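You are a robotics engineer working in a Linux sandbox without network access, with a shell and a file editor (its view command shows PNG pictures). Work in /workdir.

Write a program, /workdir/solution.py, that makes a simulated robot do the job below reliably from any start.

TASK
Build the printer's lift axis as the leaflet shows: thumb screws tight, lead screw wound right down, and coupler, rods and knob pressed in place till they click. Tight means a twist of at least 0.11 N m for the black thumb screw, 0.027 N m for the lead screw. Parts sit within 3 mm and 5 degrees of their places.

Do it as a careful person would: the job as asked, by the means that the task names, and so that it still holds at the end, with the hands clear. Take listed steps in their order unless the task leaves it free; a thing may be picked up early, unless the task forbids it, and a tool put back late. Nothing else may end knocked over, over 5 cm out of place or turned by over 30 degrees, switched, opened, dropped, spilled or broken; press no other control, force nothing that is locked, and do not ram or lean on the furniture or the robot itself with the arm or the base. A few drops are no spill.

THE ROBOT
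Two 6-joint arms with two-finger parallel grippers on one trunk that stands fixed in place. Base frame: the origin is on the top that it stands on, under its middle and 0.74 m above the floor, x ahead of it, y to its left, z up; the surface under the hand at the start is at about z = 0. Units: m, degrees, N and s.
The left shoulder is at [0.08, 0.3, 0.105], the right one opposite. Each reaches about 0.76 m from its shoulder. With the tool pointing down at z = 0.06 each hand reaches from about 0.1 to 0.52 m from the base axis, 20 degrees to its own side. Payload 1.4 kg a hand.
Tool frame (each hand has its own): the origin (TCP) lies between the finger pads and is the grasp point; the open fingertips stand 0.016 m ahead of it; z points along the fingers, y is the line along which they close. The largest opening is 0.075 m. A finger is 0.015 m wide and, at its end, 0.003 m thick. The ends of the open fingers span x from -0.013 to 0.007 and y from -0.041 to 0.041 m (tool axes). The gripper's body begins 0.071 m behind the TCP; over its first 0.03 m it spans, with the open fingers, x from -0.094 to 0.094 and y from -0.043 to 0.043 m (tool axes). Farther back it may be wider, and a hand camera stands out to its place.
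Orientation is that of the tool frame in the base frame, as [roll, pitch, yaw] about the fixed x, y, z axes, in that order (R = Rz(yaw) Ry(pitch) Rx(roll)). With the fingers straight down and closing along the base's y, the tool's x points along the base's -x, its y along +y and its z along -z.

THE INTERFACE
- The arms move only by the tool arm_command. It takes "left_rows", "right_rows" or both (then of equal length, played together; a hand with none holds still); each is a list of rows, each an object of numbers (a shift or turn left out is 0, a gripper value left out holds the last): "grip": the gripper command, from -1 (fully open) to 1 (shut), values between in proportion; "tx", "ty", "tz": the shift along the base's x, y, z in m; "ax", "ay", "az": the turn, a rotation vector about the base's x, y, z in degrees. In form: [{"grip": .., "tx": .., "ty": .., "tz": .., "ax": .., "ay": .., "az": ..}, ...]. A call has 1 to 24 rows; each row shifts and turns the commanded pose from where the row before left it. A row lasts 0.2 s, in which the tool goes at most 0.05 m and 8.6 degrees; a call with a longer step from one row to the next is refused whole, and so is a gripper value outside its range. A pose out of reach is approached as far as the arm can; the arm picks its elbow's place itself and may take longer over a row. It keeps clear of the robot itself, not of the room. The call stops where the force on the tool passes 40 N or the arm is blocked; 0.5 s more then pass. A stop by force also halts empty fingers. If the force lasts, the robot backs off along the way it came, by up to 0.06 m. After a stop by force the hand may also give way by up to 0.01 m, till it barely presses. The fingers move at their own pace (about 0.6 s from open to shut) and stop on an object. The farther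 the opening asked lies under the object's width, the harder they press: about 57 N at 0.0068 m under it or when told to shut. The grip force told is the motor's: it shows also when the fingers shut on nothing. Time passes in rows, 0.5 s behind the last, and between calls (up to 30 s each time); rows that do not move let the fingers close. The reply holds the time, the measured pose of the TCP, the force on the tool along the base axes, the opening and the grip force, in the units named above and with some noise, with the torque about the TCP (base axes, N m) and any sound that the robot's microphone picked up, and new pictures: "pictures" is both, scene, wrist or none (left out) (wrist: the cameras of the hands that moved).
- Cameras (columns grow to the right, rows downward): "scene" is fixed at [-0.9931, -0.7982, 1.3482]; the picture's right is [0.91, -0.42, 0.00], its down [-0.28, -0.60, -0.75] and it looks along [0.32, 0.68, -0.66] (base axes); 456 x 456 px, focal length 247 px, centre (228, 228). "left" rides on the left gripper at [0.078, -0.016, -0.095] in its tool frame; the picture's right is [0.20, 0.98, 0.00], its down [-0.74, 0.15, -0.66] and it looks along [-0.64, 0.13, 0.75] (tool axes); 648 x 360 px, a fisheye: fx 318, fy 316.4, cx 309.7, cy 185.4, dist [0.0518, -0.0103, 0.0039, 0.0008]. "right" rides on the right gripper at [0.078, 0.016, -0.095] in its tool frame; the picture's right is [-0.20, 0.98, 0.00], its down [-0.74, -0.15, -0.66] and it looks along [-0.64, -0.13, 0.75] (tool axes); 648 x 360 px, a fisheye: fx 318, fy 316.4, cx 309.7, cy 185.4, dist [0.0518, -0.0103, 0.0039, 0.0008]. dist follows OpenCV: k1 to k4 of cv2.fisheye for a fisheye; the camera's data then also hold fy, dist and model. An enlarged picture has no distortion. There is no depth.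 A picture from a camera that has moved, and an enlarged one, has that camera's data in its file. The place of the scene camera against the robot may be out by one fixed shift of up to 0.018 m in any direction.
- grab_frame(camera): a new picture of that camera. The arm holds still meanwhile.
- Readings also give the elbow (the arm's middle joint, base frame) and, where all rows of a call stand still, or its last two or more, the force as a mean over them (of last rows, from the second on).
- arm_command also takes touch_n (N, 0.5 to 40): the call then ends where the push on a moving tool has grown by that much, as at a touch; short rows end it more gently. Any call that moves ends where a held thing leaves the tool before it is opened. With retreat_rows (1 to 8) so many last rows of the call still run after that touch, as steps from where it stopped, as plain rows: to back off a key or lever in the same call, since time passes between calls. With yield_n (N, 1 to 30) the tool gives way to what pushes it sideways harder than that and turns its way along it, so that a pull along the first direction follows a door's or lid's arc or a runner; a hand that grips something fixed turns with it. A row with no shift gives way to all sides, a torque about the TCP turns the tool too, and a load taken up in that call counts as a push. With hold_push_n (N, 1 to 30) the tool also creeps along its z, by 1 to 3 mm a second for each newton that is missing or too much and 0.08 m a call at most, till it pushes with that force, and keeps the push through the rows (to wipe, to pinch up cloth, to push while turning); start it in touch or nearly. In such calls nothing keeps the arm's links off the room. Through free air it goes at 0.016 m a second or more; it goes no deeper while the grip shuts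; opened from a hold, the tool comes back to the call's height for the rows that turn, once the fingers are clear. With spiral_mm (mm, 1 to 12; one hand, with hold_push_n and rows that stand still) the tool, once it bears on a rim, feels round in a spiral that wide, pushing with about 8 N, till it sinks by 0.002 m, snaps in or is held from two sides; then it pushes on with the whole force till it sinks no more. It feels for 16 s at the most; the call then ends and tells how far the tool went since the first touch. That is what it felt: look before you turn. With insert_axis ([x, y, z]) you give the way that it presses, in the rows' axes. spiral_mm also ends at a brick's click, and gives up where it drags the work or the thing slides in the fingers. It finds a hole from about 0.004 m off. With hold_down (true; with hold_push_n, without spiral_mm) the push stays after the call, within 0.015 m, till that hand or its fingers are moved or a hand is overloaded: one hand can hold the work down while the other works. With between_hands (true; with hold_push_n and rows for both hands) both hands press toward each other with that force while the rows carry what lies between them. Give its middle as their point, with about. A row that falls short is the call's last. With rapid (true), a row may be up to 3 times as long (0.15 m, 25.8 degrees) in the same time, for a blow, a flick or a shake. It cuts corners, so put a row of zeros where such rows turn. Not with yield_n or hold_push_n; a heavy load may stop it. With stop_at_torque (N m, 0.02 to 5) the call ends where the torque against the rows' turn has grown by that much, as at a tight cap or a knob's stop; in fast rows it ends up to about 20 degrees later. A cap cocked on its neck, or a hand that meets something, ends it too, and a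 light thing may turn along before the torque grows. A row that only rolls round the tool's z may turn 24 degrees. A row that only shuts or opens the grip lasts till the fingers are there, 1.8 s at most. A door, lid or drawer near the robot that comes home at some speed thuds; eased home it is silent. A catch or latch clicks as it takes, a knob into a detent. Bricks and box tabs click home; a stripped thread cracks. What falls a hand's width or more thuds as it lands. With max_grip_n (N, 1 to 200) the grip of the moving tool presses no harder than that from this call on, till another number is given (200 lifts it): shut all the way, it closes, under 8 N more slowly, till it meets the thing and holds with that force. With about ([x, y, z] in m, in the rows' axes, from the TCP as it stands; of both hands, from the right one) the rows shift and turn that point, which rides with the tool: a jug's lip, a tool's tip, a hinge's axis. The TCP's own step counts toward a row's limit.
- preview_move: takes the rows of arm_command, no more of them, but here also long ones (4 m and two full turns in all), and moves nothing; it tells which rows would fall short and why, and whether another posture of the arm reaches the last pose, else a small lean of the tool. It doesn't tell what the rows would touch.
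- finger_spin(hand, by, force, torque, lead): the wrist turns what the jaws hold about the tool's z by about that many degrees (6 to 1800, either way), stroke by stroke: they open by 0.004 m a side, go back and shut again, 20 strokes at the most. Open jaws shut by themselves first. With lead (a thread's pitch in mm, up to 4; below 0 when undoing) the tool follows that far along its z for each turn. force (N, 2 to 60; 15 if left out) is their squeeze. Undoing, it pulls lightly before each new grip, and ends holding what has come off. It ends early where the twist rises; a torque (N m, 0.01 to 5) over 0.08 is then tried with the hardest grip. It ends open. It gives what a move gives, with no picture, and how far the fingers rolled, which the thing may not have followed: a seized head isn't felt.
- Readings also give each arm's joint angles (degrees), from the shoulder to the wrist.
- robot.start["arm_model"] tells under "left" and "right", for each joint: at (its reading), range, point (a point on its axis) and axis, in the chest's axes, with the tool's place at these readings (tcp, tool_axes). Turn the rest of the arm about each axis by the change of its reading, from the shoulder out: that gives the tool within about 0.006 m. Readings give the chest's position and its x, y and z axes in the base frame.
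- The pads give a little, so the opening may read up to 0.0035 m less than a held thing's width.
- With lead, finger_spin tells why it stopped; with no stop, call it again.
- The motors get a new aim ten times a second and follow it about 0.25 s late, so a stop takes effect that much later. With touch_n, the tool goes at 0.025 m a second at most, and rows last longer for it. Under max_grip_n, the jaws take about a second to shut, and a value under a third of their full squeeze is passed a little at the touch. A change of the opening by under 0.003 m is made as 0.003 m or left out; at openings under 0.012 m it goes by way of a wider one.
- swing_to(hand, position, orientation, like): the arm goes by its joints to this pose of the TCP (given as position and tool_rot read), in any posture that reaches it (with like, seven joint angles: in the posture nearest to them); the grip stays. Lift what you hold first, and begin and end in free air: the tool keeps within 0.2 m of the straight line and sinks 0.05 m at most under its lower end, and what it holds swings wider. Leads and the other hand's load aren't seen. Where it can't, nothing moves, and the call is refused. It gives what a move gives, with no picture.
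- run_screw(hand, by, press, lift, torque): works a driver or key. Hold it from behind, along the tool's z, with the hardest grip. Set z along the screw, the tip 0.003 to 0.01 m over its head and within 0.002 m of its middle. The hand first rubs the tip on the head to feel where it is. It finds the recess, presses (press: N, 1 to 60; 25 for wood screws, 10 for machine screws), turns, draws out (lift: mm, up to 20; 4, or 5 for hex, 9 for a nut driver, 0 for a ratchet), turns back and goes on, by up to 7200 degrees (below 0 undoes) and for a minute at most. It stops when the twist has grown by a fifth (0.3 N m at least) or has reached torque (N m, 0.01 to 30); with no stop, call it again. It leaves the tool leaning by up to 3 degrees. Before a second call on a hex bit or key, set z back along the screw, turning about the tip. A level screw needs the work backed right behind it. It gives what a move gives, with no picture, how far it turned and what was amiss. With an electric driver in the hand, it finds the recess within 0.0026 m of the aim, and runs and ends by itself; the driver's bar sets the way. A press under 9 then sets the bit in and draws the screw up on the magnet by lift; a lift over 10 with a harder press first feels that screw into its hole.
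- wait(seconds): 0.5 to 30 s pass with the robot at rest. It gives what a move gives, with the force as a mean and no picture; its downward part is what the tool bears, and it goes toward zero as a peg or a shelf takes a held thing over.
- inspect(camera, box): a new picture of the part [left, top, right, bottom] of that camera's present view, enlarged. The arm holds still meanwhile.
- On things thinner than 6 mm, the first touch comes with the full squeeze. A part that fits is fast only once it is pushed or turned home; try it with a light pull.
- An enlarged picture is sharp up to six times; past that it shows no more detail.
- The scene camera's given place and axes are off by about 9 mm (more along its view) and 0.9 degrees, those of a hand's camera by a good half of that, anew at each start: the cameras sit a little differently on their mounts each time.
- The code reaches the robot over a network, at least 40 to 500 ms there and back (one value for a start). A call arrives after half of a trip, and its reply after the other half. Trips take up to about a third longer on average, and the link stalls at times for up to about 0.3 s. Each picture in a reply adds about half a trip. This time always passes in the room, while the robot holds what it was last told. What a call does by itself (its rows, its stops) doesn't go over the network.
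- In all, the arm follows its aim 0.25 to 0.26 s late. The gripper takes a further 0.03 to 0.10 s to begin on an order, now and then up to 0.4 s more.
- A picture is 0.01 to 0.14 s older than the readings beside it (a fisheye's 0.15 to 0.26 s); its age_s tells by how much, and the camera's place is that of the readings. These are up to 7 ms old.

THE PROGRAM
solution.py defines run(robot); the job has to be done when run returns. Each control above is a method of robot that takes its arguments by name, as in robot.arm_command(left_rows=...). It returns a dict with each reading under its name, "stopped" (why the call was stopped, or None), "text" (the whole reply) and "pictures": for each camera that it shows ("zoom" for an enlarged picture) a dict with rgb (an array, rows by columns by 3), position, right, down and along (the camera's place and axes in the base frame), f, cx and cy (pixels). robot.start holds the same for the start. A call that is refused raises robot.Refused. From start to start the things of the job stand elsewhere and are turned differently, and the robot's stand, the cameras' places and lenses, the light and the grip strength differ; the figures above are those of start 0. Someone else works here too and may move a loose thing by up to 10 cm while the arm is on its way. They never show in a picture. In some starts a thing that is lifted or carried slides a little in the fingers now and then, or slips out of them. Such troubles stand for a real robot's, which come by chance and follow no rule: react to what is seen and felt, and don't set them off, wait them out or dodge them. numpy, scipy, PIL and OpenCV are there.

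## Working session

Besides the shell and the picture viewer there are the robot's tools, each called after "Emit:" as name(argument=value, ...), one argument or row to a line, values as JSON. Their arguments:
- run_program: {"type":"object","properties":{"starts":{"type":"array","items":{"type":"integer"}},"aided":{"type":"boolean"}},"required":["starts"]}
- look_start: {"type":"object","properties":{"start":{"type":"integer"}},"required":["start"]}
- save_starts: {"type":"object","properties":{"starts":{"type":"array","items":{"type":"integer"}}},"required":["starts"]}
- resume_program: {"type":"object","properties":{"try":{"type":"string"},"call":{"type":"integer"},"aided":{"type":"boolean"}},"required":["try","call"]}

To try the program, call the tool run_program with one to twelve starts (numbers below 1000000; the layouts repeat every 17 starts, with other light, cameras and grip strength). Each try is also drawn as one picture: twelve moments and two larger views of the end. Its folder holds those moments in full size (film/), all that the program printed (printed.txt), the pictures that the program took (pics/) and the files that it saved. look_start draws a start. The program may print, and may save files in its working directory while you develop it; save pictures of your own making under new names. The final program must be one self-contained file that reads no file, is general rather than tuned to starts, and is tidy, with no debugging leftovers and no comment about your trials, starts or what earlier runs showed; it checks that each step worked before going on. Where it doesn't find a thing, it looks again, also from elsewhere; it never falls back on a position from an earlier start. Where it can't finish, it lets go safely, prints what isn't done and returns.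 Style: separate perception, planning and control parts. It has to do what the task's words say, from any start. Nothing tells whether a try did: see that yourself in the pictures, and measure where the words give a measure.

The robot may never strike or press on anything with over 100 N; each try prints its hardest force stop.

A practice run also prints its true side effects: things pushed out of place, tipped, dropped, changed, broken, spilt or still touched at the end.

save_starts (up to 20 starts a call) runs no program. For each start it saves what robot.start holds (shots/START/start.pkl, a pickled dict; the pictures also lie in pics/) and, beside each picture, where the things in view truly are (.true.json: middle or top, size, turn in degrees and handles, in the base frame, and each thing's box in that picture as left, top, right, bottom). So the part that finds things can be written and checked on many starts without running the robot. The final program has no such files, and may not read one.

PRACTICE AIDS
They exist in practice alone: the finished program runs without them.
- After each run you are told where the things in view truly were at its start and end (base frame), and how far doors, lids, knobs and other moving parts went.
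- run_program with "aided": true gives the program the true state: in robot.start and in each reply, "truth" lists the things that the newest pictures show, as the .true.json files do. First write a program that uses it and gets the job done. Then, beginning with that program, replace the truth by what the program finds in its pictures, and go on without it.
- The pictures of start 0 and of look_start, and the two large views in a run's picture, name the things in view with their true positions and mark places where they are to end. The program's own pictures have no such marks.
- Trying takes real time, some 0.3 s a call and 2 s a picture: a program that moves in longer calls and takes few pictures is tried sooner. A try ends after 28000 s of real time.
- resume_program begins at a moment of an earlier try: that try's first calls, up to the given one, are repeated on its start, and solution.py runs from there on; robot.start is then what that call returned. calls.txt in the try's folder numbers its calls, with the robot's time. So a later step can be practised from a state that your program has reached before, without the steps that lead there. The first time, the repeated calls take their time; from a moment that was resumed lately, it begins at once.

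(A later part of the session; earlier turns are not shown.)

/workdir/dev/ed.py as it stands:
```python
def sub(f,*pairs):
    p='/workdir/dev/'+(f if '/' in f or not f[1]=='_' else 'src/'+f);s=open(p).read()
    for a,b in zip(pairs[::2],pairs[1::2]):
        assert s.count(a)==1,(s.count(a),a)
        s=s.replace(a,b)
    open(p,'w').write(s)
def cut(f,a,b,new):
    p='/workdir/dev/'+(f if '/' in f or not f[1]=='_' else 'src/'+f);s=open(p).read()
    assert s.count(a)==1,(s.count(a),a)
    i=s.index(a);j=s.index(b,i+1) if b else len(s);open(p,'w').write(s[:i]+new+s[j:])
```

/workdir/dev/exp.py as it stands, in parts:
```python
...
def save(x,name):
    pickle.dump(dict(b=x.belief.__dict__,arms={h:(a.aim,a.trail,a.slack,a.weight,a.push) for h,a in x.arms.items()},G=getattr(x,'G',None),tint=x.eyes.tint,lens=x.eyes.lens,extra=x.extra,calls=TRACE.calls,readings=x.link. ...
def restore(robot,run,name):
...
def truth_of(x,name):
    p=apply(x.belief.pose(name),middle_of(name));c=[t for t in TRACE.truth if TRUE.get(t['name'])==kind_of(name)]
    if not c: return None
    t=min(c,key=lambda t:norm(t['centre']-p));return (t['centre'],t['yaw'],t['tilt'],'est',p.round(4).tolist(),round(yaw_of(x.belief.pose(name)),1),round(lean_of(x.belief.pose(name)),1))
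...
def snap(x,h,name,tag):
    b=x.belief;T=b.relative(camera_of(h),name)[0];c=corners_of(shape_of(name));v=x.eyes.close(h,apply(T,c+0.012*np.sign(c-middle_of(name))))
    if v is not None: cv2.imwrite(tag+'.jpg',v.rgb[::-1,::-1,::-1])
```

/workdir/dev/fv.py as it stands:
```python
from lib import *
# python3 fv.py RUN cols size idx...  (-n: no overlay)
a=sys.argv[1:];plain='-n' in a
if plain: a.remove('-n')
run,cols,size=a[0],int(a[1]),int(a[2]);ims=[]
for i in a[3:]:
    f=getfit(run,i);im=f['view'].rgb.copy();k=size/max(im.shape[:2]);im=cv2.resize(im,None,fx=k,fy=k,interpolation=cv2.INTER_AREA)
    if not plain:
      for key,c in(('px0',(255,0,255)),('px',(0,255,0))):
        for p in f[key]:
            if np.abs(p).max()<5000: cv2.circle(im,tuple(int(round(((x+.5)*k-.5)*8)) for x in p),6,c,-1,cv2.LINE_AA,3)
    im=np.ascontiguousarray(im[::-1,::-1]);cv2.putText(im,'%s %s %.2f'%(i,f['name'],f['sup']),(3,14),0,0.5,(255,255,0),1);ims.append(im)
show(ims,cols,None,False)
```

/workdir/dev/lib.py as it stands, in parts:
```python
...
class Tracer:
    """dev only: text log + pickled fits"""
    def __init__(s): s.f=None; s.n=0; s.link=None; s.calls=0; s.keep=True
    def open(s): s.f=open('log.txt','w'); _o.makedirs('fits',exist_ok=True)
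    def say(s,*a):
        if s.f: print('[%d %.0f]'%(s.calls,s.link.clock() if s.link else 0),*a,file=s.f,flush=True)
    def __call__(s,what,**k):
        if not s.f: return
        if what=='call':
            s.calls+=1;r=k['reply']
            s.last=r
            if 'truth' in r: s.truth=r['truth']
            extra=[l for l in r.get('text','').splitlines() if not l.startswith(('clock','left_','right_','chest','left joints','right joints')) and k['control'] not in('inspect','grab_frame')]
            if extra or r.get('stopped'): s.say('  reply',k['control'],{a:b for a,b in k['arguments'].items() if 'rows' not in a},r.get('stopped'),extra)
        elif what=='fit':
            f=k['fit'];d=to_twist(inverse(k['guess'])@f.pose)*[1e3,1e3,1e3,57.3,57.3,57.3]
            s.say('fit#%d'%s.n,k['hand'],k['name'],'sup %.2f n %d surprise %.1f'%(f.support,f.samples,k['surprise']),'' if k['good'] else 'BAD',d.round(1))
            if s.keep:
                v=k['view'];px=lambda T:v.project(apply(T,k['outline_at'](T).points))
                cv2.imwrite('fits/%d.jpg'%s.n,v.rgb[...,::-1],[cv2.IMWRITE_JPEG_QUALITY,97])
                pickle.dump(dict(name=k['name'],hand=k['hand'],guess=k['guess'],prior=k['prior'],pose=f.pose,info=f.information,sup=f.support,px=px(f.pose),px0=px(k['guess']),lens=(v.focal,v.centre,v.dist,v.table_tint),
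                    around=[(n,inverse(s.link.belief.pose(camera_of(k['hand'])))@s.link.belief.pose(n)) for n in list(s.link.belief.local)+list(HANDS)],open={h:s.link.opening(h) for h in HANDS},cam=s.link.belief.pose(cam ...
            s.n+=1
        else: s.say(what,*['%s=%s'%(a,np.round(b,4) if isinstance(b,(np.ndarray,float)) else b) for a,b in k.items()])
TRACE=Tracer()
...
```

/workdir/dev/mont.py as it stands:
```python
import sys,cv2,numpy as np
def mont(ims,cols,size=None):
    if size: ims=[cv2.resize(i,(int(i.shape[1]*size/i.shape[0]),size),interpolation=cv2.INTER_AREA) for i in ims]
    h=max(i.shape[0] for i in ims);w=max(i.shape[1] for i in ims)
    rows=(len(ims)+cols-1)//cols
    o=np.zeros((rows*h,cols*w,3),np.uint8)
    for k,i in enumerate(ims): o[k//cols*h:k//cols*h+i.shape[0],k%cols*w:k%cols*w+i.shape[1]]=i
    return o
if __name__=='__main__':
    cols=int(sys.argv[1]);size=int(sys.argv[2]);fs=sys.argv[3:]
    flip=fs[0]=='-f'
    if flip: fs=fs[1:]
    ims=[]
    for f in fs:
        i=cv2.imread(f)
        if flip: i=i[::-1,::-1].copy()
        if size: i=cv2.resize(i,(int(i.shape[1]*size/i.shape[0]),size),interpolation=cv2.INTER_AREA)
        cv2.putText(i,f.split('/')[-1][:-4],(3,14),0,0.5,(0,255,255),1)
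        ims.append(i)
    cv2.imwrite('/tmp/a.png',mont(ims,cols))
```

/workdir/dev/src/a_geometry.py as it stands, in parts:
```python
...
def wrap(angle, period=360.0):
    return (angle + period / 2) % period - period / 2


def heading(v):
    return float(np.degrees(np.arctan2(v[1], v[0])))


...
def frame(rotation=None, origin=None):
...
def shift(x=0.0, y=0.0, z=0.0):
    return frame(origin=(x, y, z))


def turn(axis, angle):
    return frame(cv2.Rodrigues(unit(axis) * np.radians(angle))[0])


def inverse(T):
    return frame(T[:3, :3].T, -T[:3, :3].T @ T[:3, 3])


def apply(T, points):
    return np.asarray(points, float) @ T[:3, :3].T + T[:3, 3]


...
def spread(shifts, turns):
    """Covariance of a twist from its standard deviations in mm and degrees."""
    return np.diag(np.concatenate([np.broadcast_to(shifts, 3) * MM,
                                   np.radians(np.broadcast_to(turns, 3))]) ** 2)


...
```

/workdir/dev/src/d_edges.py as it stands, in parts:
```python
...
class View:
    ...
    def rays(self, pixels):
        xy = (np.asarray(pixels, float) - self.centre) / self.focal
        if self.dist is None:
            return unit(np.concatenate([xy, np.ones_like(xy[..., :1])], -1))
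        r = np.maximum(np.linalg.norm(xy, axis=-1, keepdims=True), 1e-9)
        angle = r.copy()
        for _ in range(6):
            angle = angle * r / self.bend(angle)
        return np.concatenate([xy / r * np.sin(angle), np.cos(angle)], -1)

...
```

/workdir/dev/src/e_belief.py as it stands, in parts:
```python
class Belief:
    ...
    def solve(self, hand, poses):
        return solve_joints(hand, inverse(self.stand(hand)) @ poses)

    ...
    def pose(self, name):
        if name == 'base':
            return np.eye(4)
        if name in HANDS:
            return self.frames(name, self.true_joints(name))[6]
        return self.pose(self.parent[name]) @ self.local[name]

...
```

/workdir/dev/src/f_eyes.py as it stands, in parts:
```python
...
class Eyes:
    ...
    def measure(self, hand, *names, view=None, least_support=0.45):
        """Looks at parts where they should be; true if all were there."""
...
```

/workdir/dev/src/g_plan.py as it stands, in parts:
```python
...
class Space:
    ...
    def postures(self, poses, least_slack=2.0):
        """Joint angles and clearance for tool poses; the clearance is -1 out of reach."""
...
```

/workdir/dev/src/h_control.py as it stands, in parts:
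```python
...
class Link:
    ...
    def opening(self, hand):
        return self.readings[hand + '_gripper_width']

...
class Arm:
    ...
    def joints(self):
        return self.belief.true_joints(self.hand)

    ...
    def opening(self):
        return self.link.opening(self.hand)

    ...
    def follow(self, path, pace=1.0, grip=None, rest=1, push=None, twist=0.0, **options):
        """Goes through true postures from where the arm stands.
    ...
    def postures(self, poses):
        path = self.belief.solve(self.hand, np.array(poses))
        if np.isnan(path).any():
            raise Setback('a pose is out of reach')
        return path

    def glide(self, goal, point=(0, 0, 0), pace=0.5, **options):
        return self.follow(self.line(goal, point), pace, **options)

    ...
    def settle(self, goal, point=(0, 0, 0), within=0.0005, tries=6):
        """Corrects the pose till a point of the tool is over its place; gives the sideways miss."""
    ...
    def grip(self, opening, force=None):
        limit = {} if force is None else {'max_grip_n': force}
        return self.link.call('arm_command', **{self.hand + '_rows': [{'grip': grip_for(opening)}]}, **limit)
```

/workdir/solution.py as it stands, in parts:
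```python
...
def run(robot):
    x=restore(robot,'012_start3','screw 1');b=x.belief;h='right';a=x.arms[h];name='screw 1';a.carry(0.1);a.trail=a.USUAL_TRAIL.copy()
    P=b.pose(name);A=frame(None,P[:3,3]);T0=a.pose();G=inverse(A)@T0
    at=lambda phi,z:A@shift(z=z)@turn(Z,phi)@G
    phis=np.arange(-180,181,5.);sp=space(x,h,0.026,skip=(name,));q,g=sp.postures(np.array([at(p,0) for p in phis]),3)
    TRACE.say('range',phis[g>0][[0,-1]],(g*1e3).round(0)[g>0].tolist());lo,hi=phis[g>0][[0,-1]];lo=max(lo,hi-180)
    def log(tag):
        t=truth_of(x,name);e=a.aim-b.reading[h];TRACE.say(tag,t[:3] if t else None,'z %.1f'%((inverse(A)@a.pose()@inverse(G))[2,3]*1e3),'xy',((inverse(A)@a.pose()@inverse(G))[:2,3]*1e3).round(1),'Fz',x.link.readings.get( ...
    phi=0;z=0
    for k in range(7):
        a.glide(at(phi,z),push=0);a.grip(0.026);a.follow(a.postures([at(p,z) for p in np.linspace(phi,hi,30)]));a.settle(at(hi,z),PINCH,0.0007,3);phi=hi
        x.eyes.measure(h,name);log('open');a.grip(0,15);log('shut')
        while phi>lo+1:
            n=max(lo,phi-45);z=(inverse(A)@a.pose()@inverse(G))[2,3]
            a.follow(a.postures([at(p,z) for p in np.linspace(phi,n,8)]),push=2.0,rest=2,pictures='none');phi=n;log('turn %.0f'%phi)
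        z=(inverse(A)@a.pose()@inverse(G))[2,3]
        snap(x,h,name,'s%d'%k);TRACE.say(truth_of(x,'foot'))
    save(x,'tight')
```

```bash
cd /workdir/dev; cat ../runs/016*/log.txt | cut -c1-260
```

```text
[144 203] range [-180.  180.] [7.0, 7.0, 7.0, 7.0, 7.0, 7.0, 7.0, 7.0, 7.0, 7.0, 7.0, 7.0, 7.0, 7.0, 7.0, 7.0, 7.0, 7.0, 7.0, 7.0, 7.0, 7.0, 7.0, 8.0, 8.0, 8.0, 8.0, 8.0, 8.0, 8.0, 8.0, 8.0, 8.0, 7.0, 7.0, 7.0, 7.0, 7.0, 7.0, 7.0, 7.0, 7.0, 7.0, 7.0, 7.0, 7.0,
[148 215] settle miss=[-0.1  0.   1.5] dq=[-0.02  0.07 -0.42  0.47 -0.07 -0.12]
[149 215] fit#0 right screw 1 sup 0.03 n 102 surprise 0.2 BAD [-0.  0. -0. -0. -0.  0.]
[149 215] open ([0.322, -0.067, 0.057], -177.0, 0) z 1.5 xy [-0.2  0. ] Fz [-0.38, -0.68, -0.41] M [0.0, -0.02, -0.01] e6 -0.40 w 0.0254
[150 217] shut ([0.322, -0.067, 0.057], 170.0, 0) z 2.4 xy [-6.7 -2. ] Fz [-1.3, -0.41, 0.34] M [-0.03, 0.02, -0.01] e6 0.02 w 0.0
[151 220] turn 135 ([0.322, -0.067, 0.057], 170.0, 0) z 1.3 xy [-1.2  4.7] Fz [0.59, 0.79, 2.71] M [-0.03, -0.03, 0.0] e6 0.53 w 0.0
[152 222] turn 90 ([0.322, -0.067, 0.057], 170.0, 0) z -6.3 xy [-38.4   0.1] Fz [1.68, 0.86, 0.09] M [0.0, -0.02, -0.02] e6 0.31 w 0.0
[154 230] turn 45 ([0.322, -0.067, 0.057], 168.0, 0) z -8.0 xy [ -2.9 -24.6] Fz [-0.53, -3.43, -0.29] M [0.01, -0.01, -0.01] e6 -1.16 w 0.0
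[155 232] turn 0 ([0.322, -0.067, 0.057], 162.0, 0) z -8.2 xy [ -5.6 -21.2] Fz [-0.55, -3.7, 0.52] M [-0.03, 0.02, 0.0] e6 -0.16 w 0.0
[156 232] ([0.291, -0.068, 0.023], -88.0, 0, 'est', [0.2826, -0.0609, 0.0225], -79.9, 0.1)
[160 245] settle miss=[-24.7  -0.3   2.5] dq=[ 0.86 -0.16  0.41  3.7  -3.52 -0.66]
[161 246] settle miss=[-23.6   0.6   2.5] dq=[ 0.73  0.03  0.21  3.59 -3.77 -0.67]
[162 248] settle miss=[-22.3   2.3   4. ] dq=[ 0.67 -0.05 -0.01  3.46 -3.99 -0.4 ]
[164 250] fit#1 right screw 1 sup 0.02 n 96 surprise 0.1 BAD [-0. -0.  0.  0. -0. -0.]
[164 250] open ([0.364, -0.072, 0.057], 148.0, 0) z -5.8 xy [-23.    4.9] Fz [-2.57, -6.3, 1.44] M [-0.06, 0.11, 0.12] e6 0.96 w 0.0259
[165 252] shut ([0.364, -0.072, 0.057], 148.0, 0) z -6.7 xy [-20.9   4. ] Fz [-4.82, 1.83, 0.58] M [0.05, 0.07, 0.04] e6 0.83 w 0.0
[166 254] turn 135 ([0.364, -0.072, 0.057], 148.0, 0) z -10.5 xy [-19.2  -1. ] Fz [-2.76, 1.46, 1.68] M [0.03, 0.1, -0.05] e6 1.59 w 0.0
[167 256] turn 90 ([0.364, -0.072, 0.057], 148.0, 0) z -18.0 xy [-33.9  -1.5] Fz [1.38, 1.03, 0.4] M [-0.01, 0.02, -0.03] e6 0.56 w 0.0
[169 264] turn 45 ([0.364, -0.072, 0.057], 148.0, 0) z -18.6 xy [  1.5 -44. ] Fz [-1.96, -9.01, 0.37] M [0.75, -0.22, -0.57] e6 -5.03 w 0.0
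[170 267] turn 0 ([0.364, -0.072, 0.057], 148.0, 0) z -18.0 xy [  0.9 -32.1] Fz [-0.91, -5.24, 1.24] M [-0.01, 0.0, 0.05] e6 -0.24 w 0.0
[171 267] ([0.334, -0.067, 0.023], -99.0, 0, 'est', [0.2826, -0.0609, 0.0225], -79.9, 0.1)
[175 280] settle miss=[-14.8  -8.1   1.7] dq=[-0.27 -0.16  0.23  3.59 -1.52 -0.28]
[176 281] settle miss=[-12.9  -8.6   2.1] dq=[-0.29 -0.13 -0.01  3.63 -1.04 -0.04]
[177 282] settle miss=[-13.2  -8.6   1.9] dq=[-0.13 -0.04 -0.12  3.79 -0.79 -0.  ]
[179 284] fit#2 right screw 1 sup 0.02 n 62 surprise 0.3 BAD [ 0.  -0.  -0.   0.1 -0.   0. ]
[179 284] open ([0.381, -0.074, 0.057], 148.0, 0) z -16.1 xy [-14.6  -9.5] Fz [-1.84, -6.32, 1.98] M [0.0, 0.0, -0.04] e6 0.63 w 0.0257
[180 286] shut ([0.381, -0.074, 0.057], 148.0, 0) z -17.1 xy [-7.8 -2.5] Fz [-2.81, -0.26, 1.94] M [-0.02, 0.0, -0.02] e6 0.67 w 0.0
[181 288] turn 135 ([0.381, -0.074, 0.057], 148.0, 0) z -17.7 xy [-4.   2.9] Fz [0.19, 2.04, 3.2] M [-0.02, 0.09, -0.02] e6 1.11 w 0.0
[182 290] turn 90 ([0.381, -0.074, 0.057], 148.0, 0) z -25.2 xy [-31.4   0.9] Fz [1.08, 0.85, -0.42] M [0.04, 0.0, 0.03] e6 0.46 w 0.0
[184 298] turn 45 ([0.381, -0.074, 0.057], 148.0, 0) z -25.3 xy [ -0.6 -43.6] Fz [-1.97, -8.65, 0.6] M [0.81, -0.21, -0.65] e6 -5.37 w 0.0
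[185 301] turn 0 ([0.381, -0.074, 0.057], 148.0, 0) z -25.1 xy [ -0.3 -28.5] Fz [-1.78, -5.77, 1.27] M [0.01, -0.06, 0.01] e6 -0.22 w 0.0
[186 301] ([0.35, -0.07, 0.023], -99.0, 0, 'est', [0.2826, -0.0609, 0.0225], -79.9, 0.1)
[190 314] settle miss=[-22.9 -12.1   1.6] dq=[-0.02  0.02  0.24  5.43 -1.76 -0.84]
[191 315] settle miss=[-22.2 -12.2   1.7] dq=[ 0.    0.05  0.11  5.52 -1.54 -0.42]
[192 317] settle miss=[-21.5 -11.7   2.5] dq=[ 0.01 -0.   -0.02  5.58 -1.47  0.09]
[194 319] fit#3 right screw 1 sup 0.00 n 0 surprise 0.0 BAD [0. 0. 0. 0. 0. 0.]
[194 319] open ([0.381, -0.074, 0.057], 148.0, 0) z -22.9 xy [-24.  -12.7] Fz [-1.75, -6.17, 1.64] M [0.0, -0.08, -0.04] e6 0.70 w 0.0257
[195 321] shut ([0.381, -0.074, 0.057], 148.0, 0) z -24.1 xy [-16.1  -5.6] Fz [-3.98, 0.69, 2.44] M [-0.05, 0.02, -0.03] e6 0.77 w 0.0
[196 323] turn 135 ([0.381, -0.074, 0.057], 148.0, 0) z -24.8 xy [-7.5  3. ] Fz [-1.17, 1.73, 3.23] M [0.0, -0.02, -0.04] e6 1.15 w 0.0
[197 325] turn 90 ([0.381, -0.074, 0.057], 148.0, 0) z -31.4 xy [-31.7  -0.9] Fz [0.71, 0.84, -0.21] M [0.03, 0.02, -0.01] e6 0.50 w 0.0
[199 333] turn 45 ([0.381, -0.074, 0.057], 148.0, 0) z -29.8 xy [ -1.1 -43.6] Fz [-2.01, -7.8, 0.89] M [0.7, -0.31, -0.67] e6 -5.59 w 0.0
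[200 336] turn 0 ([0.381, -0.074, 0.057], 148.0, 0) z -28.9 xy [ -1.3 -28.1] Fz [-1.9, -5.65, 0.85] M [0.0, -0.04, 0.01] e6 -0.43 w 0.0
[201 336] ([0.351, -0.069, 0.023], -99.0, 0, 'est', [0.2826, -0.0609, 0.0225], -79.9, 0.1)
[205 349] settle miss=[-25.4 -12.    2.8] dq=[ 0.03 -0.26  0.43  5.74 -2.2  -0.39]
[206 350] settle miss=[-24.5 -12.1   2.7] dq=[ 0.04 -0.07  0.17  6.   -1.94  0.28]
[207 352] settle miss=[-24.3 -12.4   2.9] dq=[-0.01  0.08 -0.07  6.2  -1.91 -0.23]
[209 353] fit#4 right screw 1 sup 0.00 n 0 surprise 0.0 BAD [0. 0. 0. 0. 0. 0.]
[209 353] open ([0.382, -0.073, 0.057], 147.0, 0) z -25.4 xy [-26.3 -12.7] Fz [-2.34, -6.29, 1.59] M [0.02, -0.1, 0.0] e6 1.13 w 0.0257
[210 355] shut ([0.382, -0.073, 0.057], 147.0, 0) z -26.5 xy [-17.4  -6. ] Fz [-4.58, 0.72, 2.09] M [-0.05, -0.02, 0.03] e6 0.81 w 0.0
[211 358] turn 135 ([0.382, -0.073, 0.057], 147.0, 0) z -27.0 xy [-8.   4.3] Fz [-1.7, 2.62, 3.12] M [-0.04, 0.04, -0.02] e6 1.12 w 0.0
[212 360] turn 90 ([0.382, -0.073, 0.057], 147.0, 0) z -33.8 xy [-31.3   0.4] Fz [1.45, 0.99, 0.03] M [0.01, 0.01, 0.02] e6 0.45 w 0.0
[214 368] turn 45 ([0.382, -0.073, 0.057], 147.0, 0) z -32.4 xy [ -0.3 -44.2] Fz [-2.0, -8.6, 0.94] M [0.74, -0.23, -0.62] e6 -5.33 w 0.0
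[215 370] turn 0 ([0.382, -0.073, 0.057], 147.0, 0) z -31.3 xy [ -0.5 -27.5] Fz [-1.62, -5.94, 0.69] M [0.07, -0.08, 0.02] e6 -0.04 w 0.0
[216 370] ([0.351, -0.068, 0.023], -100.0, 0, 'est', [0.2826, -0.0609, 0.0225], -79.9, 0.1)
[220 384] settle miss=[-25.7 -13.    2.2] dq=[ 0.12 -0.3   0.57  5.83 -1.84 -0.01]
[221 385] settle miss=[-25.1 -13.1   2.3] dq=[ 0.   -0.04  0.23  6.13 -1.88  0.07]
[222 387] settle miss=[-24.4 -12.6   2.8] dq=[ 0.05  0.12 -0.12  6.3  -1.8  -0.22]
[224 388] fit#5 right screw 1 sup 0.00 n 0 surprise 0.0 BAD [0. 0. 0. 0. 0. 0.]
[224 388] open ([0.385, -0.073, 0.057], 147.0, 0) z -28.4 xy [-27.  -13.8] Fz [-2.35, -6.54, 1.53] M [-0.02, -0.12, 0.01] e6 1.11 w 0.0257
[225 390] shut ([0.385, -0.073, 0.057], 147.0, 0) z -29.6 xy [-19.5  -7. ] Fz [-5.07, 0.89, 2.07] M [-0.02, -0.01, 0.0] e6 0.86 w 0.0008
[226 393] turn 135 ([0.385, -0.073, 0.057], 147.0, 0) z -29.9 xy [-7.7  4.7] Fz [-1.78, 2.17, 3.2] M [-0.05, 0.02, -0.04] e6 1.25 w 0.0008
[227 395] turn 90 ([0.385, -0.073, 0.057], 147.0, 0) z -36.4 xy [-30.3  -0.1] Fz [1.7, 1.44, -0.04] M [0.03, 0.0, 0.04] e6 0.64 w 0.0008
[229 403] turn 45 ([0.385, -0.073, 0.057], 147.0, 0) z -37.8 xy [ -4.5 -47.9] Fz [-2.5, -7.84, -0.05] M [0.66, -0.17, -0.62] e6 -4.72 w 0.0008
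[230 405] turn 0 ([0.385, -0.073, 0.057], 147.0, 0) z -37.2 xy [ -3.4 -29. ] Fz [-2.15, -5.71, 0.78] M [0.05, -0.02, 0.03] e6 -0.41 w 0.0005
[231 405] ([0.355, -0.068, 0.023], -100.0, 0, 'est', [0.2826, -0.0609, 0.0225], -79.9, 0.1)
[235 419] settle miss=[-23.4 -17.9   3. ] dq=[-0.41 -0.13  0.09  6.83 -1.02  0.26]
[236 420] settle miss=[-21.8 -18.8   3.9] dq=[-0.26 -0.03 -0.4   7.16 -0.21 -0.16]
[237 422] settle miss=[-22.  -18.6   3.6] dq=[-0.16 -0.07 -0.29  7.05 -0.12 -0.03]
[239 423] fit#6 right screw 1 sup 0.00 n 0 surprise 0.0 BAD [0. 0. 0. 0. 0. 0.]
[239 423] open ([0.388, -0.069, 0.057], 146.0, 0) z -34.0 xy [-24.  -20.4] Fz [-2.21, -5.02, 1.96] M [-0.03, -0.26, -0.07] e6 0.77 w 0.0248
[240 425] shut ([0.388, -0.069, 0.057], 146.0, 0) z -36.6 xy [-11.9 -12.3] Fz [-3.92, -2.39, 4.48] M [0.03, -0.1, -0.1] e6 0.85 w 0.0
[241 428] turn 135 ([0.388, -0.069, 0.057], 146.0, 0) z -42.0 xy [-5.  -4.7] Fz [-1.24, 0.49, 2.32] M [0.0, -0.05, 0.03] e6 1.13 w 0.0
[242 430] turn 90 ([0.388, -0.069, 0.057], 146.0, 0) z -51.1 xy [-34.3  -1.2] Fz [1.09, 0.25, -0.37] M [0.05, 0.01, 0.02] e6 0.48 w 0.0
[244 438] turn 45 ([0.388, -0.069, 0.057], 146.0, 0) z -52.3 xy [ -3.2 -48.3] Fz [-2.93, -8.55, 1.39] M [0.68, -0.42, -0.65] e6 -5.30 w 0.0
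[245 440] turn 0 ([0.388, -0.069, 0.057], 146.0, 0) z -52.0 xy [ -3.1 -30. ] Fz [-1.06, -5.53, 2.29] M [0.15, -0.06, 0.01] e6 -0.68 w 0.0
[246 440] ([0.358, -0.063, 0.023], -101.0, 0, 'est', [0.2826, -0.0609, 0.0225], -79.9, 0.1)
[246 440] CHECKPOINT tight 246
```

```bash
cd /workdir/dev; python3 - <<'E'
from ed import *
sub('h_control.py',"""        if np.isnan(path).any():
            raise""","""        beyond = np.maximum(LOWEST - path, path - HIGHEST) + self.belief.errors[self.hand][0] * np.sign(-path)
        if not (beyond < 3).all() or np.abs(np.diff(np.vstack([self.joints(), path]), axis=0)).max() > 40:
            raise""")
s=open('/workdir/solution.py').read()
s=s.replace("phis=np.arange(-180,181,5.);","phis=np.arange(-180,181,5.);phis=np.arange(-110,111,5.)+phis[np.argmin(np.abs(b.solve(h,np.array([at(p,0) for p in phis]))[:,5]))];").replace(",(g*1e3).round(0)[g>0].tolist())",")").replace("a.glide(at(phi,z),push=0);a.grip(0.026)","a.glide(at(phi,z),push=0);a.grip(0.026)").replace("range(7)","range(6)").replace("n=max(lo,phi-45)","n=max(lo,phi-60)").replace("log('shut')","assert a.opening()>0.01")
s=s.replace("    for k in range(6):","    TRACE.quiet=('settle',)\n    for k in range(6):").replace("t[:3] if t else None","t[:2] if t else None")
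open('/workdir/solution.py','w').write(s)
sub('lib.py',"s.keep=True","s.keep=True; s.quiet=()","        if not s.f: return\n","        if not s.f or what in s.quiet: return\n")
E
```

```text
(no output)
```

Emit:
resume_program(
  try="012_start3",
  call=144,
  aided=true,
)

```text
start 3: the program ran to its end; ended at 322 s after 68 calls; force stops 0; side effects: la screw0 is still touched; picture: runs/017_start3/film.png
truly, at the start (base frame, m): axis foot middle [0.283, -0.061, 0.023], turned -80.0 degrees; lift motor middle [0.391, 0.055, 0.03], turned -92.0 degrees; motor strap middle [0.255, 0.181, 0.004], turned -116.0 degrees; stop sleeve middle [0.231, -0.181, 0.03], turned -173.0 degrees; stop sleeve middle [0.191, 0.071, 0.03], turned -48.0 degrees; brass bushing middle [0.386, -0.072, 0.012], turned 156.0 degrees; lift carriage middle [0.284, -0.264, 0.01], turned -143.0 degrees; top block middle [0.067, -0.129, 0.009], turned -137.0 degrees; black thumb screw middle [0.412, -0.262, 0.026], turned 90.0 degrees; guide rod middle [0.412, -0.136, 0.09], turned 90.0 degrees; black thumb screw middle [0.406, -0.354, 0.009], turned -76.0 degrees; guide rod middle [0.412, -0.178, 0.09], turned 90.0 degrees; shaft coupler middle [0.268, 0.073, 0.01], turned 39.0 degrees; lead screw middle [0.412, -0.22, 0.073], turned 90.0 degrees; jog knob middle [0.318, 0.083, 0.009], turned 126.0 degrees; filament drive wheel middle [0.38, 0.372, 0.009], turned 90.0 degrees
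truly, at the end (base frame, m): axis foot middle [0.283, -0.061, 0.023], turned -80.0 degrees; lift motor middle [0.283, -0.06, 0.038], turned -170.0 degrees; motor strap middle [0.283, -0.06, 0.05], turned 99.0 degrees; stop sleeve middle [0.231, -0.181, 0.03], turned -173.0 degrees; brass bushing middle [0.17, -0.144, 0.012], turned 88.0 degrees; stop sleeve middle [0.191, 0.071, 0.03], turned -48.0 degrees; brass bushing middle [0.386, -0.072, 0.012], turned 156.0 degrees; lift carriage middle [0.284, -0.264, 0.01], turned -143.0 degrees; top block middle [0.067, -0.129, 0.009], turned -137.0 degrees; black thumb screw middle [0.314, -0.055, 0.055], turned -79.0 degrees; black thumb screw middle [0.406, -0.354, 0.009], turned -76.0 degrees; guide rod middle [0.412, -0.178, 0.09], turned 90.0 degrees; shaft coupler middle [0.268, 0.073, 0.01], turned 39.0 degrees; jog knob middle [0.318, 0.083, 0.009], turned 126.0 degrees; ring gear middle [0.264, 0.476, 0.015], turned -82.0 degrees; output carrier middle [0.247, 0.385, 0.018], turned -105.0 degrees
```

```bash
cd /workdir/dev; cat ../runs/017*/log.txt | cut -c1-200 | head -60
```

```text
[144 203] range [-210.   10.]
[150 209] fit#0 right screw 1 sup 0.53 n 96 surprise 1.5  [-0.1  0.  -0.2 -0.2 -0.1  0. ]
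[150 209] open ([0.314, -0.055, 0.058], -82.0) z -1.5 xy [0.  0.1] Fz [-0.75, -0.8, -0.33] M [0.0, -0.03, 0.0] e6 -0.39 w 0.0254
[152 213] turn -50 ([0.314, -0.055, 0.057], -142.0) z -1.5 xy [-0.8  0.7] Fz [-1.73, -0.91, 0.38] M [-0.02, -0.08, 0.06] e6 0.44 w 0.0162
[153 216] turn -110 ([0.314, -0.055, 0.057], 158.0) z -1.4 xy [0.3 1.1] Fz [-0.58, -0.15, 0.76] M [-0.06, -0.01, 0.02] e6 0.40 w 0.0162
[154 219] turn -170 ([0.314, -0.055, 0.057], 98.0) z -1.2 xy [1.  0.7] Fz [1.49, 1.96, 2.48] M [-0.04, 0.04, 0.02] e6 0.53 w 0.0162
[155 219] ([0.283, -0.061, 0.023], -80.0, 0, 'est', [0.2826, -0.0609, 0.0225], -79.9, 0.1)
[163 231] fit#1 right screw 1 sup 0.08 n 96 surprise 0.4 BAD [ 0.   0.  -0.1 -0.  -0.   0. ]
[163 231] open ([0.314, -0.055, 0.057], 98.0) z -1.3 xy [-1.3 -0.9] Fz [1.06, 1.07, 0.31] M [0.01, 0.05, 0.02] e6 0.08 w 0.0262
[165 235] turn -50 ([0.314, -0.055, 0.057], 39.0) z 0.8 xy [-0.9  1. ] Fz [-2.06, -1.34, 0.0] M [0.03, -0.1, 0.01] e6 0.40 w 0.0162
[166 238] turn -110 ([0.314, -0.055, 0.057], -21.0) z 0.6 xy [0.5 1.2] Fz [-1.59, -0.34, 0.21] M [-0.05, -0.02, 0.03] e6 0.32 w 0.0162
[167 241] turn -170 ([0.314, -0.055, 0.057], -81.0) z 0.4 xy [1.3 0.5] Fz [0.05, 0.69, 2.0] M [0.0, -0.01, -0.01] e6 0.45 w 0.0162
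[168 241] ([0.283, -0.061, 0.023], -80.0, 0, 'est', [0.2826, -0.0609, 0.0225], -79.9, 0.1)
[175 252] fit#2 right screw 1 sup 0.23 n 100 surprise 2.2 BAD [-0.1 -0.2 -0.   0.2 -0.  -0. ]
[175 252] open ([0.314, -0.055, 0.057], -81.0) z 0.3 xy [-0.2 -0.5] Fz [0.78, 0.56, 0.12] M [0.01, 0.01, 0.0] e6 -0.41 w 0.0262
[177 256] turn -50 ([0.314, -0.055, 0.057], -140.0) z 0.2 xy [-0.5  0.1] Fz [-1.34, -1.77, 0.04] M [0.01, -0.05, 0.01] e6 0.58 w 0.0165
[178 259] turn -110 ([0.314, -0.055, 0.057], 160.0) z 0.3 xy [-0.2  0.7] Fz [-0.98, 0.37, 0.21] M [-0.06, -0.01, 0.01] e6 0.58 w 0.0162
[179 262] turn -170 ([0.314, -0.055, 0.056], 101.0) z 0.1 xy [0.4 0.9] Fz [0.33, 1.04, 1.54] M [-0.05, 0.01, 0.03] e6 0.86 w 0.0162
[180 262] ([0.283, -0.061, 0.023], -80.0, 0, 'est', [0.2826, -0.0609, 0.0225], -79.9, 0.1)
[186 272] fit#3 right screw 1 sup 0.35 n 98 surprise 1.8 BAD [-0.1 -0.1 -0.   0.1 -0.1 -0. ]
[186 272] open ([0.314, -0.055, 0.056], 100.0) z 0.1 xy [ 0.1 -0.5] Fz [0.54, 1.01, -0.27] M [0.0, 0.01, 0.04] e6 0.42 w 0.0254
[188 276] turn -50 ([0.314, -0.055, 0.056], 41.0) z -0.4 xy [-0.6 -0.1] Fz [-0.89, -1.55, -0.13] M [0.01, -0.05, 0.02] e6 0.81 w 0.0162
[189 279] turn -110 ([0.314, -0.055, 0.056], -19.0) z -0.5 xy [-0.5  0.4] Fz [-1.78, -0.73, -0.02] M [-0.04, -0.02, 0.06] e6 0.43 w 0.0162
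[190 282] turn -170 ([0.314, -0.055, 0.056], -79.0) z -0.3 xy [0.2 0.9] Fz [1.32, 2.48, 2.52] M [-0.08, 0.03, -0.02] e6 0.60 w 0.0162
[191 282] ([0.283, -0.061, 0.023], -80.0, 0, 'est', [0.2826, -0.0609, 0.0225], -79.9, 0.1)
[196 291] fit#4 right screw 1 sup 0.33 n 96 surprise 1.5 BAD [-0.1 -0.1 -0.1  0.1 -0.   0. ]
[196 291] open ([0.314, -0.055, 0.056], -79.0) z -1.1 xy [ 0.1 -0.1] Fz [0.71, 0.73, 0.02] M [0.05, 0.03, 0.0] e6 -0.26 w 0.0262
[198 296] turn -50 ([0.314, -0.055, 0.056], -139.0) z -1.4 xy [-0.6 -0.1] Fz [-1.38, -0.89, 0.39] M [-0.01, -0.12, 0.01] e6 0.62 w 0.0162
[199 299] turn -110 ([0.314, -0.055, 0.056], 161.0) z -1.4 xy [-0.6  0.5] Fz [-0.28, 0.76, 1.5] M [-0.12, -0.02, 0.06] e6 0.54 w 0.0162
[200 302] turn -170 ([0.314, -0.055, 0.056], 101.0) z -1.7 xy [-0.  1.] Fz [1.42, 1.96, 2.94] M [-0.1, 0.06, 0.0] e6 0.46 w 0.0162
[201 302] ([0.283, -0.061, 0.023], -80.0, 0, 'est', [0.2826, -0.0609, 0.0225], -79.9, 0.1)
[207 311] fit#5 right screw 1 sup 0.44 n 96 surprise 1.2 BAD [-0.   0.  -0.2 -0.1 -0.   0. ]
[207 311] open ([0.314, -0.055, 0.056], 100.0) z -2.7 xy [-0.1  0.4] Fz [0.02, 0.79, -0.27] M [0.04, 0.0, -0.01] e6 -0.45 w 0.0262
[209 315] turn -50 ([0.314, -0.055, 0.055], 41.0) z -2.9 xy [-0.7  0.7] Fz [-2.09, -1.45, -0.03] M [-0.03, -0.16, 0.05] e6 0.53 w 0.0162
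[210 318] turn -110 ([0.314, -0.055, 0.055], -20.0) z -3.0 xy [0. 1.] Fz [-0.97, 0.15, -0.08] M [-0.06, 0.02, 0.04] e6 0.49 w 0.0162
[211 321] turn -170 ([0.314, -0.055, 0.055], -79.0) z -3.0 xy [0.7 0.9] Fz [0.16, 1.1, 0.86] M [-0.03, 0.0, 0.05] e6 0.90 w 0.0162
[212 321] ([0.283, -0.061, 0.023], -80.0, 0, 'est', [0.2826, -0.0609, 0.0225], -79.9, 0.1)
[212 321] CHECKPOINT tight 212
```

```bash
cat > /workdir/solution.py <<'E'
import sys; sys.path.insert(0,'/workdir/dev')
from exp import *
def run(robot):
    x=restore(robot,'017_start3','tight');b=x.belief;h='right';a=x.arms[h];name='screw 1';TRACE.quiet=('settle',)
    A=frame(None,b.pose(name)[:3,3]);A[:2,3]=apply(b.pose('foot'),[0,0.031,0])[:2]
    b.put(name,'foot',shift(0,0.031,0.0392),spread(0.5,[0.5,0.5,0.1]))
    T0=frame(turn(Z,heading(a.pose()[:3,1])-90)[:3,:3]@DOWN[:3,:3]);G=T0@shift(*-PINCH);A[2,3]=0.038+0.0275
    at=lambda phi,z=0:A@shift(z=z)@turn(Z,phi)@G
    phis=np.arange(-180,181,5.);mid=phis[np.argmin(np.abs(b.solve(h,np.array([at(p) for p in phis]))[:,5]))];lo,hi=mid-100,mid+100
    def log(tag):
        t=truth_of(x,name);e=a.aim-b.reading[h];D=inverse(A)@a.pose()@inverse(G);TRACE.say(tag,(t[0][2],t[1]) if t else None,'xyz',(D[:3,3]*1e3).round(1),'Fz',x.link.readings.get(h+'_mean force')[2],'Mz',x.link.readings[h+'_moment'][2],'e6 %.2f'%e[5],'w',a.opening(),'foot',(truth_of(x,'foot') or [0,0])[1])
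    phi=0
    for k in range(5):
        a.glide(at(phi),push=0);a.grip(0.026);a.follow(a.postures([at(p) for p in np.linspace(phi,hi,30)]));a.settle(at(hi),PINCH,0.0007,3);phi=hi
        x.eyes.measure(h,name);a.grip(0,15 if k<4 else 40)
        while phi>lo+1:
            n=max(lo,phi-(100 if k<1 else 20))
            a.follow(a.postures([at(p) for p in np.linspace(phi,n,8)]),push=2.0,rest=2,pace=0.6);phi=n;log('turn %.0f'%(phi-hi))
            if k==4 and phi<hi-50: break
        snap(x,h,name,'s%d'%k)
    TRACE.say(x.link.readings['text'][-300:])
E
```

```text
(no output)
```

Emit:
resume_program(
  try="017_start3",
  call=212,
  aided=true,
)

```text
start 3: the program ran to its end; ended at 473 s after 84 calls; force stops 0; side effects: la screw0 is still touched; picture: runs/018_start3/film.png
truly, at the start (base frame, m): axis foot middle [0.283, -0.061, 0.023], turned -80.0 degrees; lift motor middle [0.391, 0.055, 0.03], turned -92.0 degrees; motor strap middle [0.255, 0.181, 0.004], turned -116.0 degrees; stop sleeve middle [0.231, -0.181, 0.03], turned -173.0 degrees; stop sleeve middle [0.191, 0.071, 0.03], turned -48.0 degrees; brass bushing middle [0.386, -0.072, 0.012], turned 156.0 degrees; lift carriage middle [0.284, -0.264, 0.01], turned -143.0 degrees; top block middle [0.067, -0.129, 0.009], turned -137.0 degrees; black thumb screw middle [0.412, -0.262, 0.026], turned 90.0 degrees; guide rod middle [0.412, -0.136, 0.09], turned 90.0 degrees; black thumb screw middle [0.406, -0.354, 0.009], turned -76.0 degrees; guide rod middle [0.412, -0.178, 0.09], turned 90.0 degrees; shaft coupler middle [0.268, 0.073, 0.01], turned 39.0 degrees; lead screw middle [0.412, -0.22, 0.073], turned 90.0 degrees; jog knob middle [0.318, 0.083, 0.009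], turned 126.0 degrees; filament drive wheel middle [0.38, 0.372, 0.009], turned 90.0 degrees
truly, at the end (base frame, m): axis foot middle [0.284, -0.06, 0.023], turned -79.0 degrees; lift motor middle [0.283, -0.06, 0.038], turned -170.0 degrees; motor strap middle [0.284, -0.06, 0.05], turned 100.0 degrees; stop sleeve middle [0.231, -0.181, 0.03], turned -173.0 degrees; brass bushing middle [0.17, -0.144, 0.012], turned 88.0 degrees; stop sleeve middle [0.191, 0.071, 0.03], turned -48.0 degrees; brass bushing middle [0.386, -0.072, 0.012], turned 156.0 degrees; lift carriage middle [0.284, -0.264, 0.01], turned -143.0 degrees; top block middle [0.067, -0.129, 0.009], turned -137.0 degrees; black thumb screw middle [0.314, -0.055, 0.053], turned 151.0 degrees; guide rod middle [0.412, -0.136, 0.09], turned 90.0 degrees; guide rod middle [0.412, -0.178, 0.09], turned 90.0 degrees; shaft coupler middle [0.268, 0.073, 0.01], turned 39.0 degrees; lead screw middle [0.412, -0.22, 0.073], turned 90.0 degrees; jog knob middle [0.318, 0.083, 0.009], turned 126.0 degrees; ring gear middle [0.264, 0.476, 0.015], turned -82.0 degrees
```

```bash
cd /workdir/dev; cat ../runs/018*/log.txt | cut -c1-200 | head -60
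```

```text
[220 333] fit#0 right screw 1 sup 0.62 n 97 surprise 2.0  [-0.1 -0.5 -1.2 -0.2 -0.2  0. ]
[223 341] turn -100 (0.055, -178.0) xyz [-0.6  0.1 -1.1] Fz -0.03 Mz 0.03 e6 0.46 w 0.0162 foot -80.0
[225 348] turn -200 (0.055, 83.0) xyz [-0.4  0.8 -1.2] Fz 1.77 Mz 0.0 e6 0.18 w 0.0162 foot -80.0
[233 359] fit#1 right screw 1 sup 0.55 n 97 surprise 1.8  [ 0.6 -0.7 -0.7 -0.1 -0.1 -0. ]
[235 363] turn -20 (0.055, 64.0) xyz [ 0.2 -0.4  1. ] Fz 0.05 Mz 0.0 e6 0.45 w 0.0162 foot -80.0
[236 365] turn -40 (0.055, 45.0) xyz [-0.1 -0.9  0.9] Fz 1.08 Mz 0.01 e6 0.56 w 0.0162 foot -80.0
[237 367] turn -60 (0.055, 26.0) xyz [-0.8 -1.   1. ] Fz 0.79 Mz 0.07 e6 0.38 w 0.0162 foot -80.0
[238 369] turn -80 (0.055, 6.0) xyz [-0.9 -1.   0.7] Fz 1.51 Mz 0.02 e6 0.80 w 0.0162 foot -80.0
[239 371] turn -100 (0.055, -14.0) xyz [-1.2 -0.5  0.7] Fz 0.58 Mz 0.04 e6 0.28 w 0.0162 foot -80.0
[240 374] turn -120 (0.054, -33.0) xyz [-1.1  0.1  0.8] Fz 1.24 Mz 0.07 e6 0.44 w 0.0162 foot -80.0
[241 376] turn -140 (0.054, -52.0) xyz [-1.3  0.3  0.8] Fz 2.62 Mz 0.01 e6 0.39 w 0.0162 foot -80.0
[242 378] turn -160 (0.054, -72.0) xyz [-1.2  1.1  0.7] Fz 1.98 Mz 0.01 e6 0.27 w 0.0162 foot -80.0
[243 380] turn -180 (0.054, -91.0) xyz [-0.7  1.1  0.6] Fz 1.99 Mz 0.02 e6 0.45 w 0.0162 foot -80.0
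[244 382] turn -200 (0.054, -111.0) xyz [-0.5  1.5  0.5] Fz 1.98 Mz 0.03 e6 0.35 w 0.0162 foot -80.0
[253 394] fit#2 right screw 1 sup 0.59 n 84 surprise 0.9  [ 0.1 -0.2 -0.4 -0.1 -0.  -0. ]
[255 398] turn -20 (0.054, -131.0) xyz [-0.5  0.4  2.8] Fz 1.22 Mz 0.02 e6 0.71 w 0.0159 foot -79.0
[256 401] turn -40 (0.054, -151.0) xyz [-0.6  0.6  2.7] Fz 1.28 Mz 0.04 e6 0.29 w 0.0159 foot -79.0
[257 403] turn -60 (0.054, -171.0) xyz [-0.7  0.8  2.7] Fz 0.85 Mz 0.01 e6 0.09 w 0.0159 foot -79.0
[258 405] turn -80 (0.054, 169.0) xyz [-0.6  0.8  2.6] Fz 2.88 Mz 0.03 e6 0.32 w 0.0159 foot -79.0
[259 407] turn -100 (0.054, 149.0) xyz [-0.4  0.8  2.6] Fz 1.76 Mz 0.02 e6 0.27 w 0.0159 foot -79.0
[260 410] turn -120 (0.054, 129.0) xyz [0.1 0.9 2.7] Fz 2.01 Mz -0.01 e6 0.35 w 0.0159 foot -79.0
[261 412] turn -140 (0.054, 109.0) xyz [0.3 1.1 2.9] Fz 2.86 Mz 0.05 e6 0.23 w 0.0159 foot -79.0
[262 414] turn -160 (0.054, 90.0) xyz [-0.   1.   2.5] Fz 3.17 Mz 0.03 e6 0.53 w 0.0159 foot -79.0
[263 416] turn -180 (0.054, 70.0) xyz [0.1 1.  2.6] Fz 3.33 Mz 0.03 e6 0.49 w 0.0159 foot -79.0
[264 418] turn -200 (0.054, 49.0) xyz [-0.1  0.8  2.7] Fz 4.44 Mz 0.03 e6 0.06 w 0.0159 foot -79.0
[273 430] fit#3 right screw 1 sup 0.54 n 97 surprise 2.3  [ 0.7  0.5 -0.5 -0.  -0.1 -0.1]
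[275 435] turn -20 (0.054, 29.0) xyz [-0.4  0.3  0.9] Fz 0.49 Mz 0.04 e6 -0.17 w 0.0162 foot -79.0
[276 437] turn -40 (0.054, 10.0) xyz [-0.5 -0.1  0.8] Fz 0.82 Mz 0.05 e6 0.12 w 0.0162 foot -79.0
[277 439] turn -60 (0.054, -10.0) xyz [-0.8  0.4  0.5] Fz 2.06 Mz 0.06 e6 0.19 w 0.0162 foot -79.0
[278 441] turn -80 (0.054, -30.0) xyz [-0.9  0.1  0.5] Fz 0.9 Mz 0.03 e6 0.11 w 0.0162 foot -79.0
[279 443] turn -100 (0.054, -50.0) xyz [-0.8  0.3  0.2] Fz 0.12 Mz 0.06 e6 0.29 w 0.0162 foot -79.0
[280 446] turn -120 (0.054, -70.0) xyz [-0.5  0.6  0.4] Fz 0.95 Mz 0.04 e6 -0.14 w 0.0162 foot -79.0
[281 448] turn -140 (0.054, -90.0) xyz [-0.3  0.9  0.3] Fz 2.1 Mz 0.04 e6 0.05 w 0.0162 foot -79.0
[282 450] turn -160 (0.054, -110.0) xyz [-0.4  1.2  0.2] Fz 2.59 Mz 0.04 e6 -0.05 w 0.0162 foot -79.0
[283 452] turn -180 (0.053, -130.0) xyz [-0.2  0.8  0.1] Fz 2.13 Mz 0.04 e6 -0.06 w 0.0162 foot -79.0
[284 454] turn -200 (0.053, -150.0) xyz [-0.1  1.2  0.2] Fz 2.33 Mz 0.04 e6 -0.07 w 0.0159 foot -79.0
[291 465] fit#4 right screw 1 sup 0.51 n 97 surprise 1.8  [ 0.3  0.4 -0.5  0.  -0.  -0. ]
[293 469] turn -20 (0.053, -169.0) xyz [-0.7  0.2 -0.8] Fz -0.09 Mz 0.07 e6 0.02 w 0.0157 foot -79.0
[294 471] turn -40 (0.053, 171.0) xyz [-0.6  0.5 -0.9] Fz 0.38 Mz 0.04 e6 0.13 w 0.0157 foot -79.0
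[295 473] turn -60 (0.053, 151.0) xyz [-0.9  0.4 -1.1] Fz 0.48 Mz 0.05 e6 0.30 w 0.0157 foot -79.0
[296 473] 3.26 times; it has an f, cx and cy of its own
```

```bash
cd /workdir/runs/018_start3; python3 ../../dev/mont.py 5 280 s0.jpg s1.jpg s2.jpg s3.jpg s4.jpg; cp /tmp/a.png /tmp/b.png; cd ../../dev; python3 fv.py 018 4 350 1 2 3 4; python3 -c "
import cv2,numpy as np
a,b=cv2.imread('/tmp/b.png'),cv2.imread('/tmp/a.png');w=min(a.shape[1],b.shape[1]);cv2.imwrite('/tmp/a.png',np.vstack([a[:,:w],b[:,:w]]))"
```

```text
(no output)
```

View /tmp/a.png

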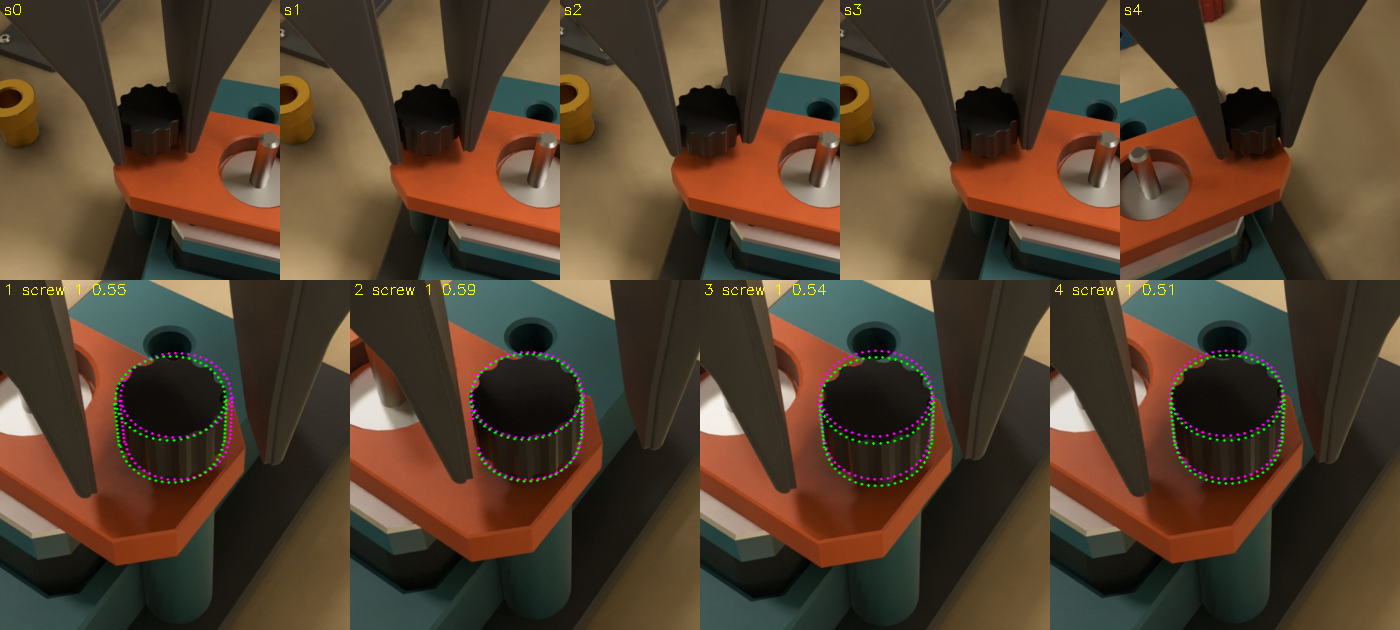

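```bash
cd /workdir; python3 - <<'E'
s=open('/workdir/solution.py').read()
i=s.index("    for k in range(5):")
s=s[:i]+'''    stuck=0
    for k in range(14):
        a.glide(at(phi),push=0);a.grip(0.026);a.follow(a.postures([at(p) for p in np.linspace(phi,hi,30)]));phi=hi
        a.grip(0,(15,30,200)[stuck]);y0=truth_of(x,name)[1]
        while phi>lo+1:
            n=max(lo,phi-((200 if k<3 else 50) if not stuck else 4));d=n-phi
            a.follow(a.postures([at(p) for p in np.linspace(phi,n,12)]),push=2.0,rest=2,pace=0.8 if not stuck else 0.2);phi=n;log('turn %.0f'%(phi-hi))
            y=truth_of(x,name)[1];slip=abs(wrap(y-y0-d));y0=y
            if (not stuck and slip>10) or (stuck and phi<hi-20): stuck+=1;break
        if stuck==1: save(x,'tight')
        if stuck==3: break
'''
open('/workdir/solution.py','w').write(s)
E
```

```text
(no output)
```

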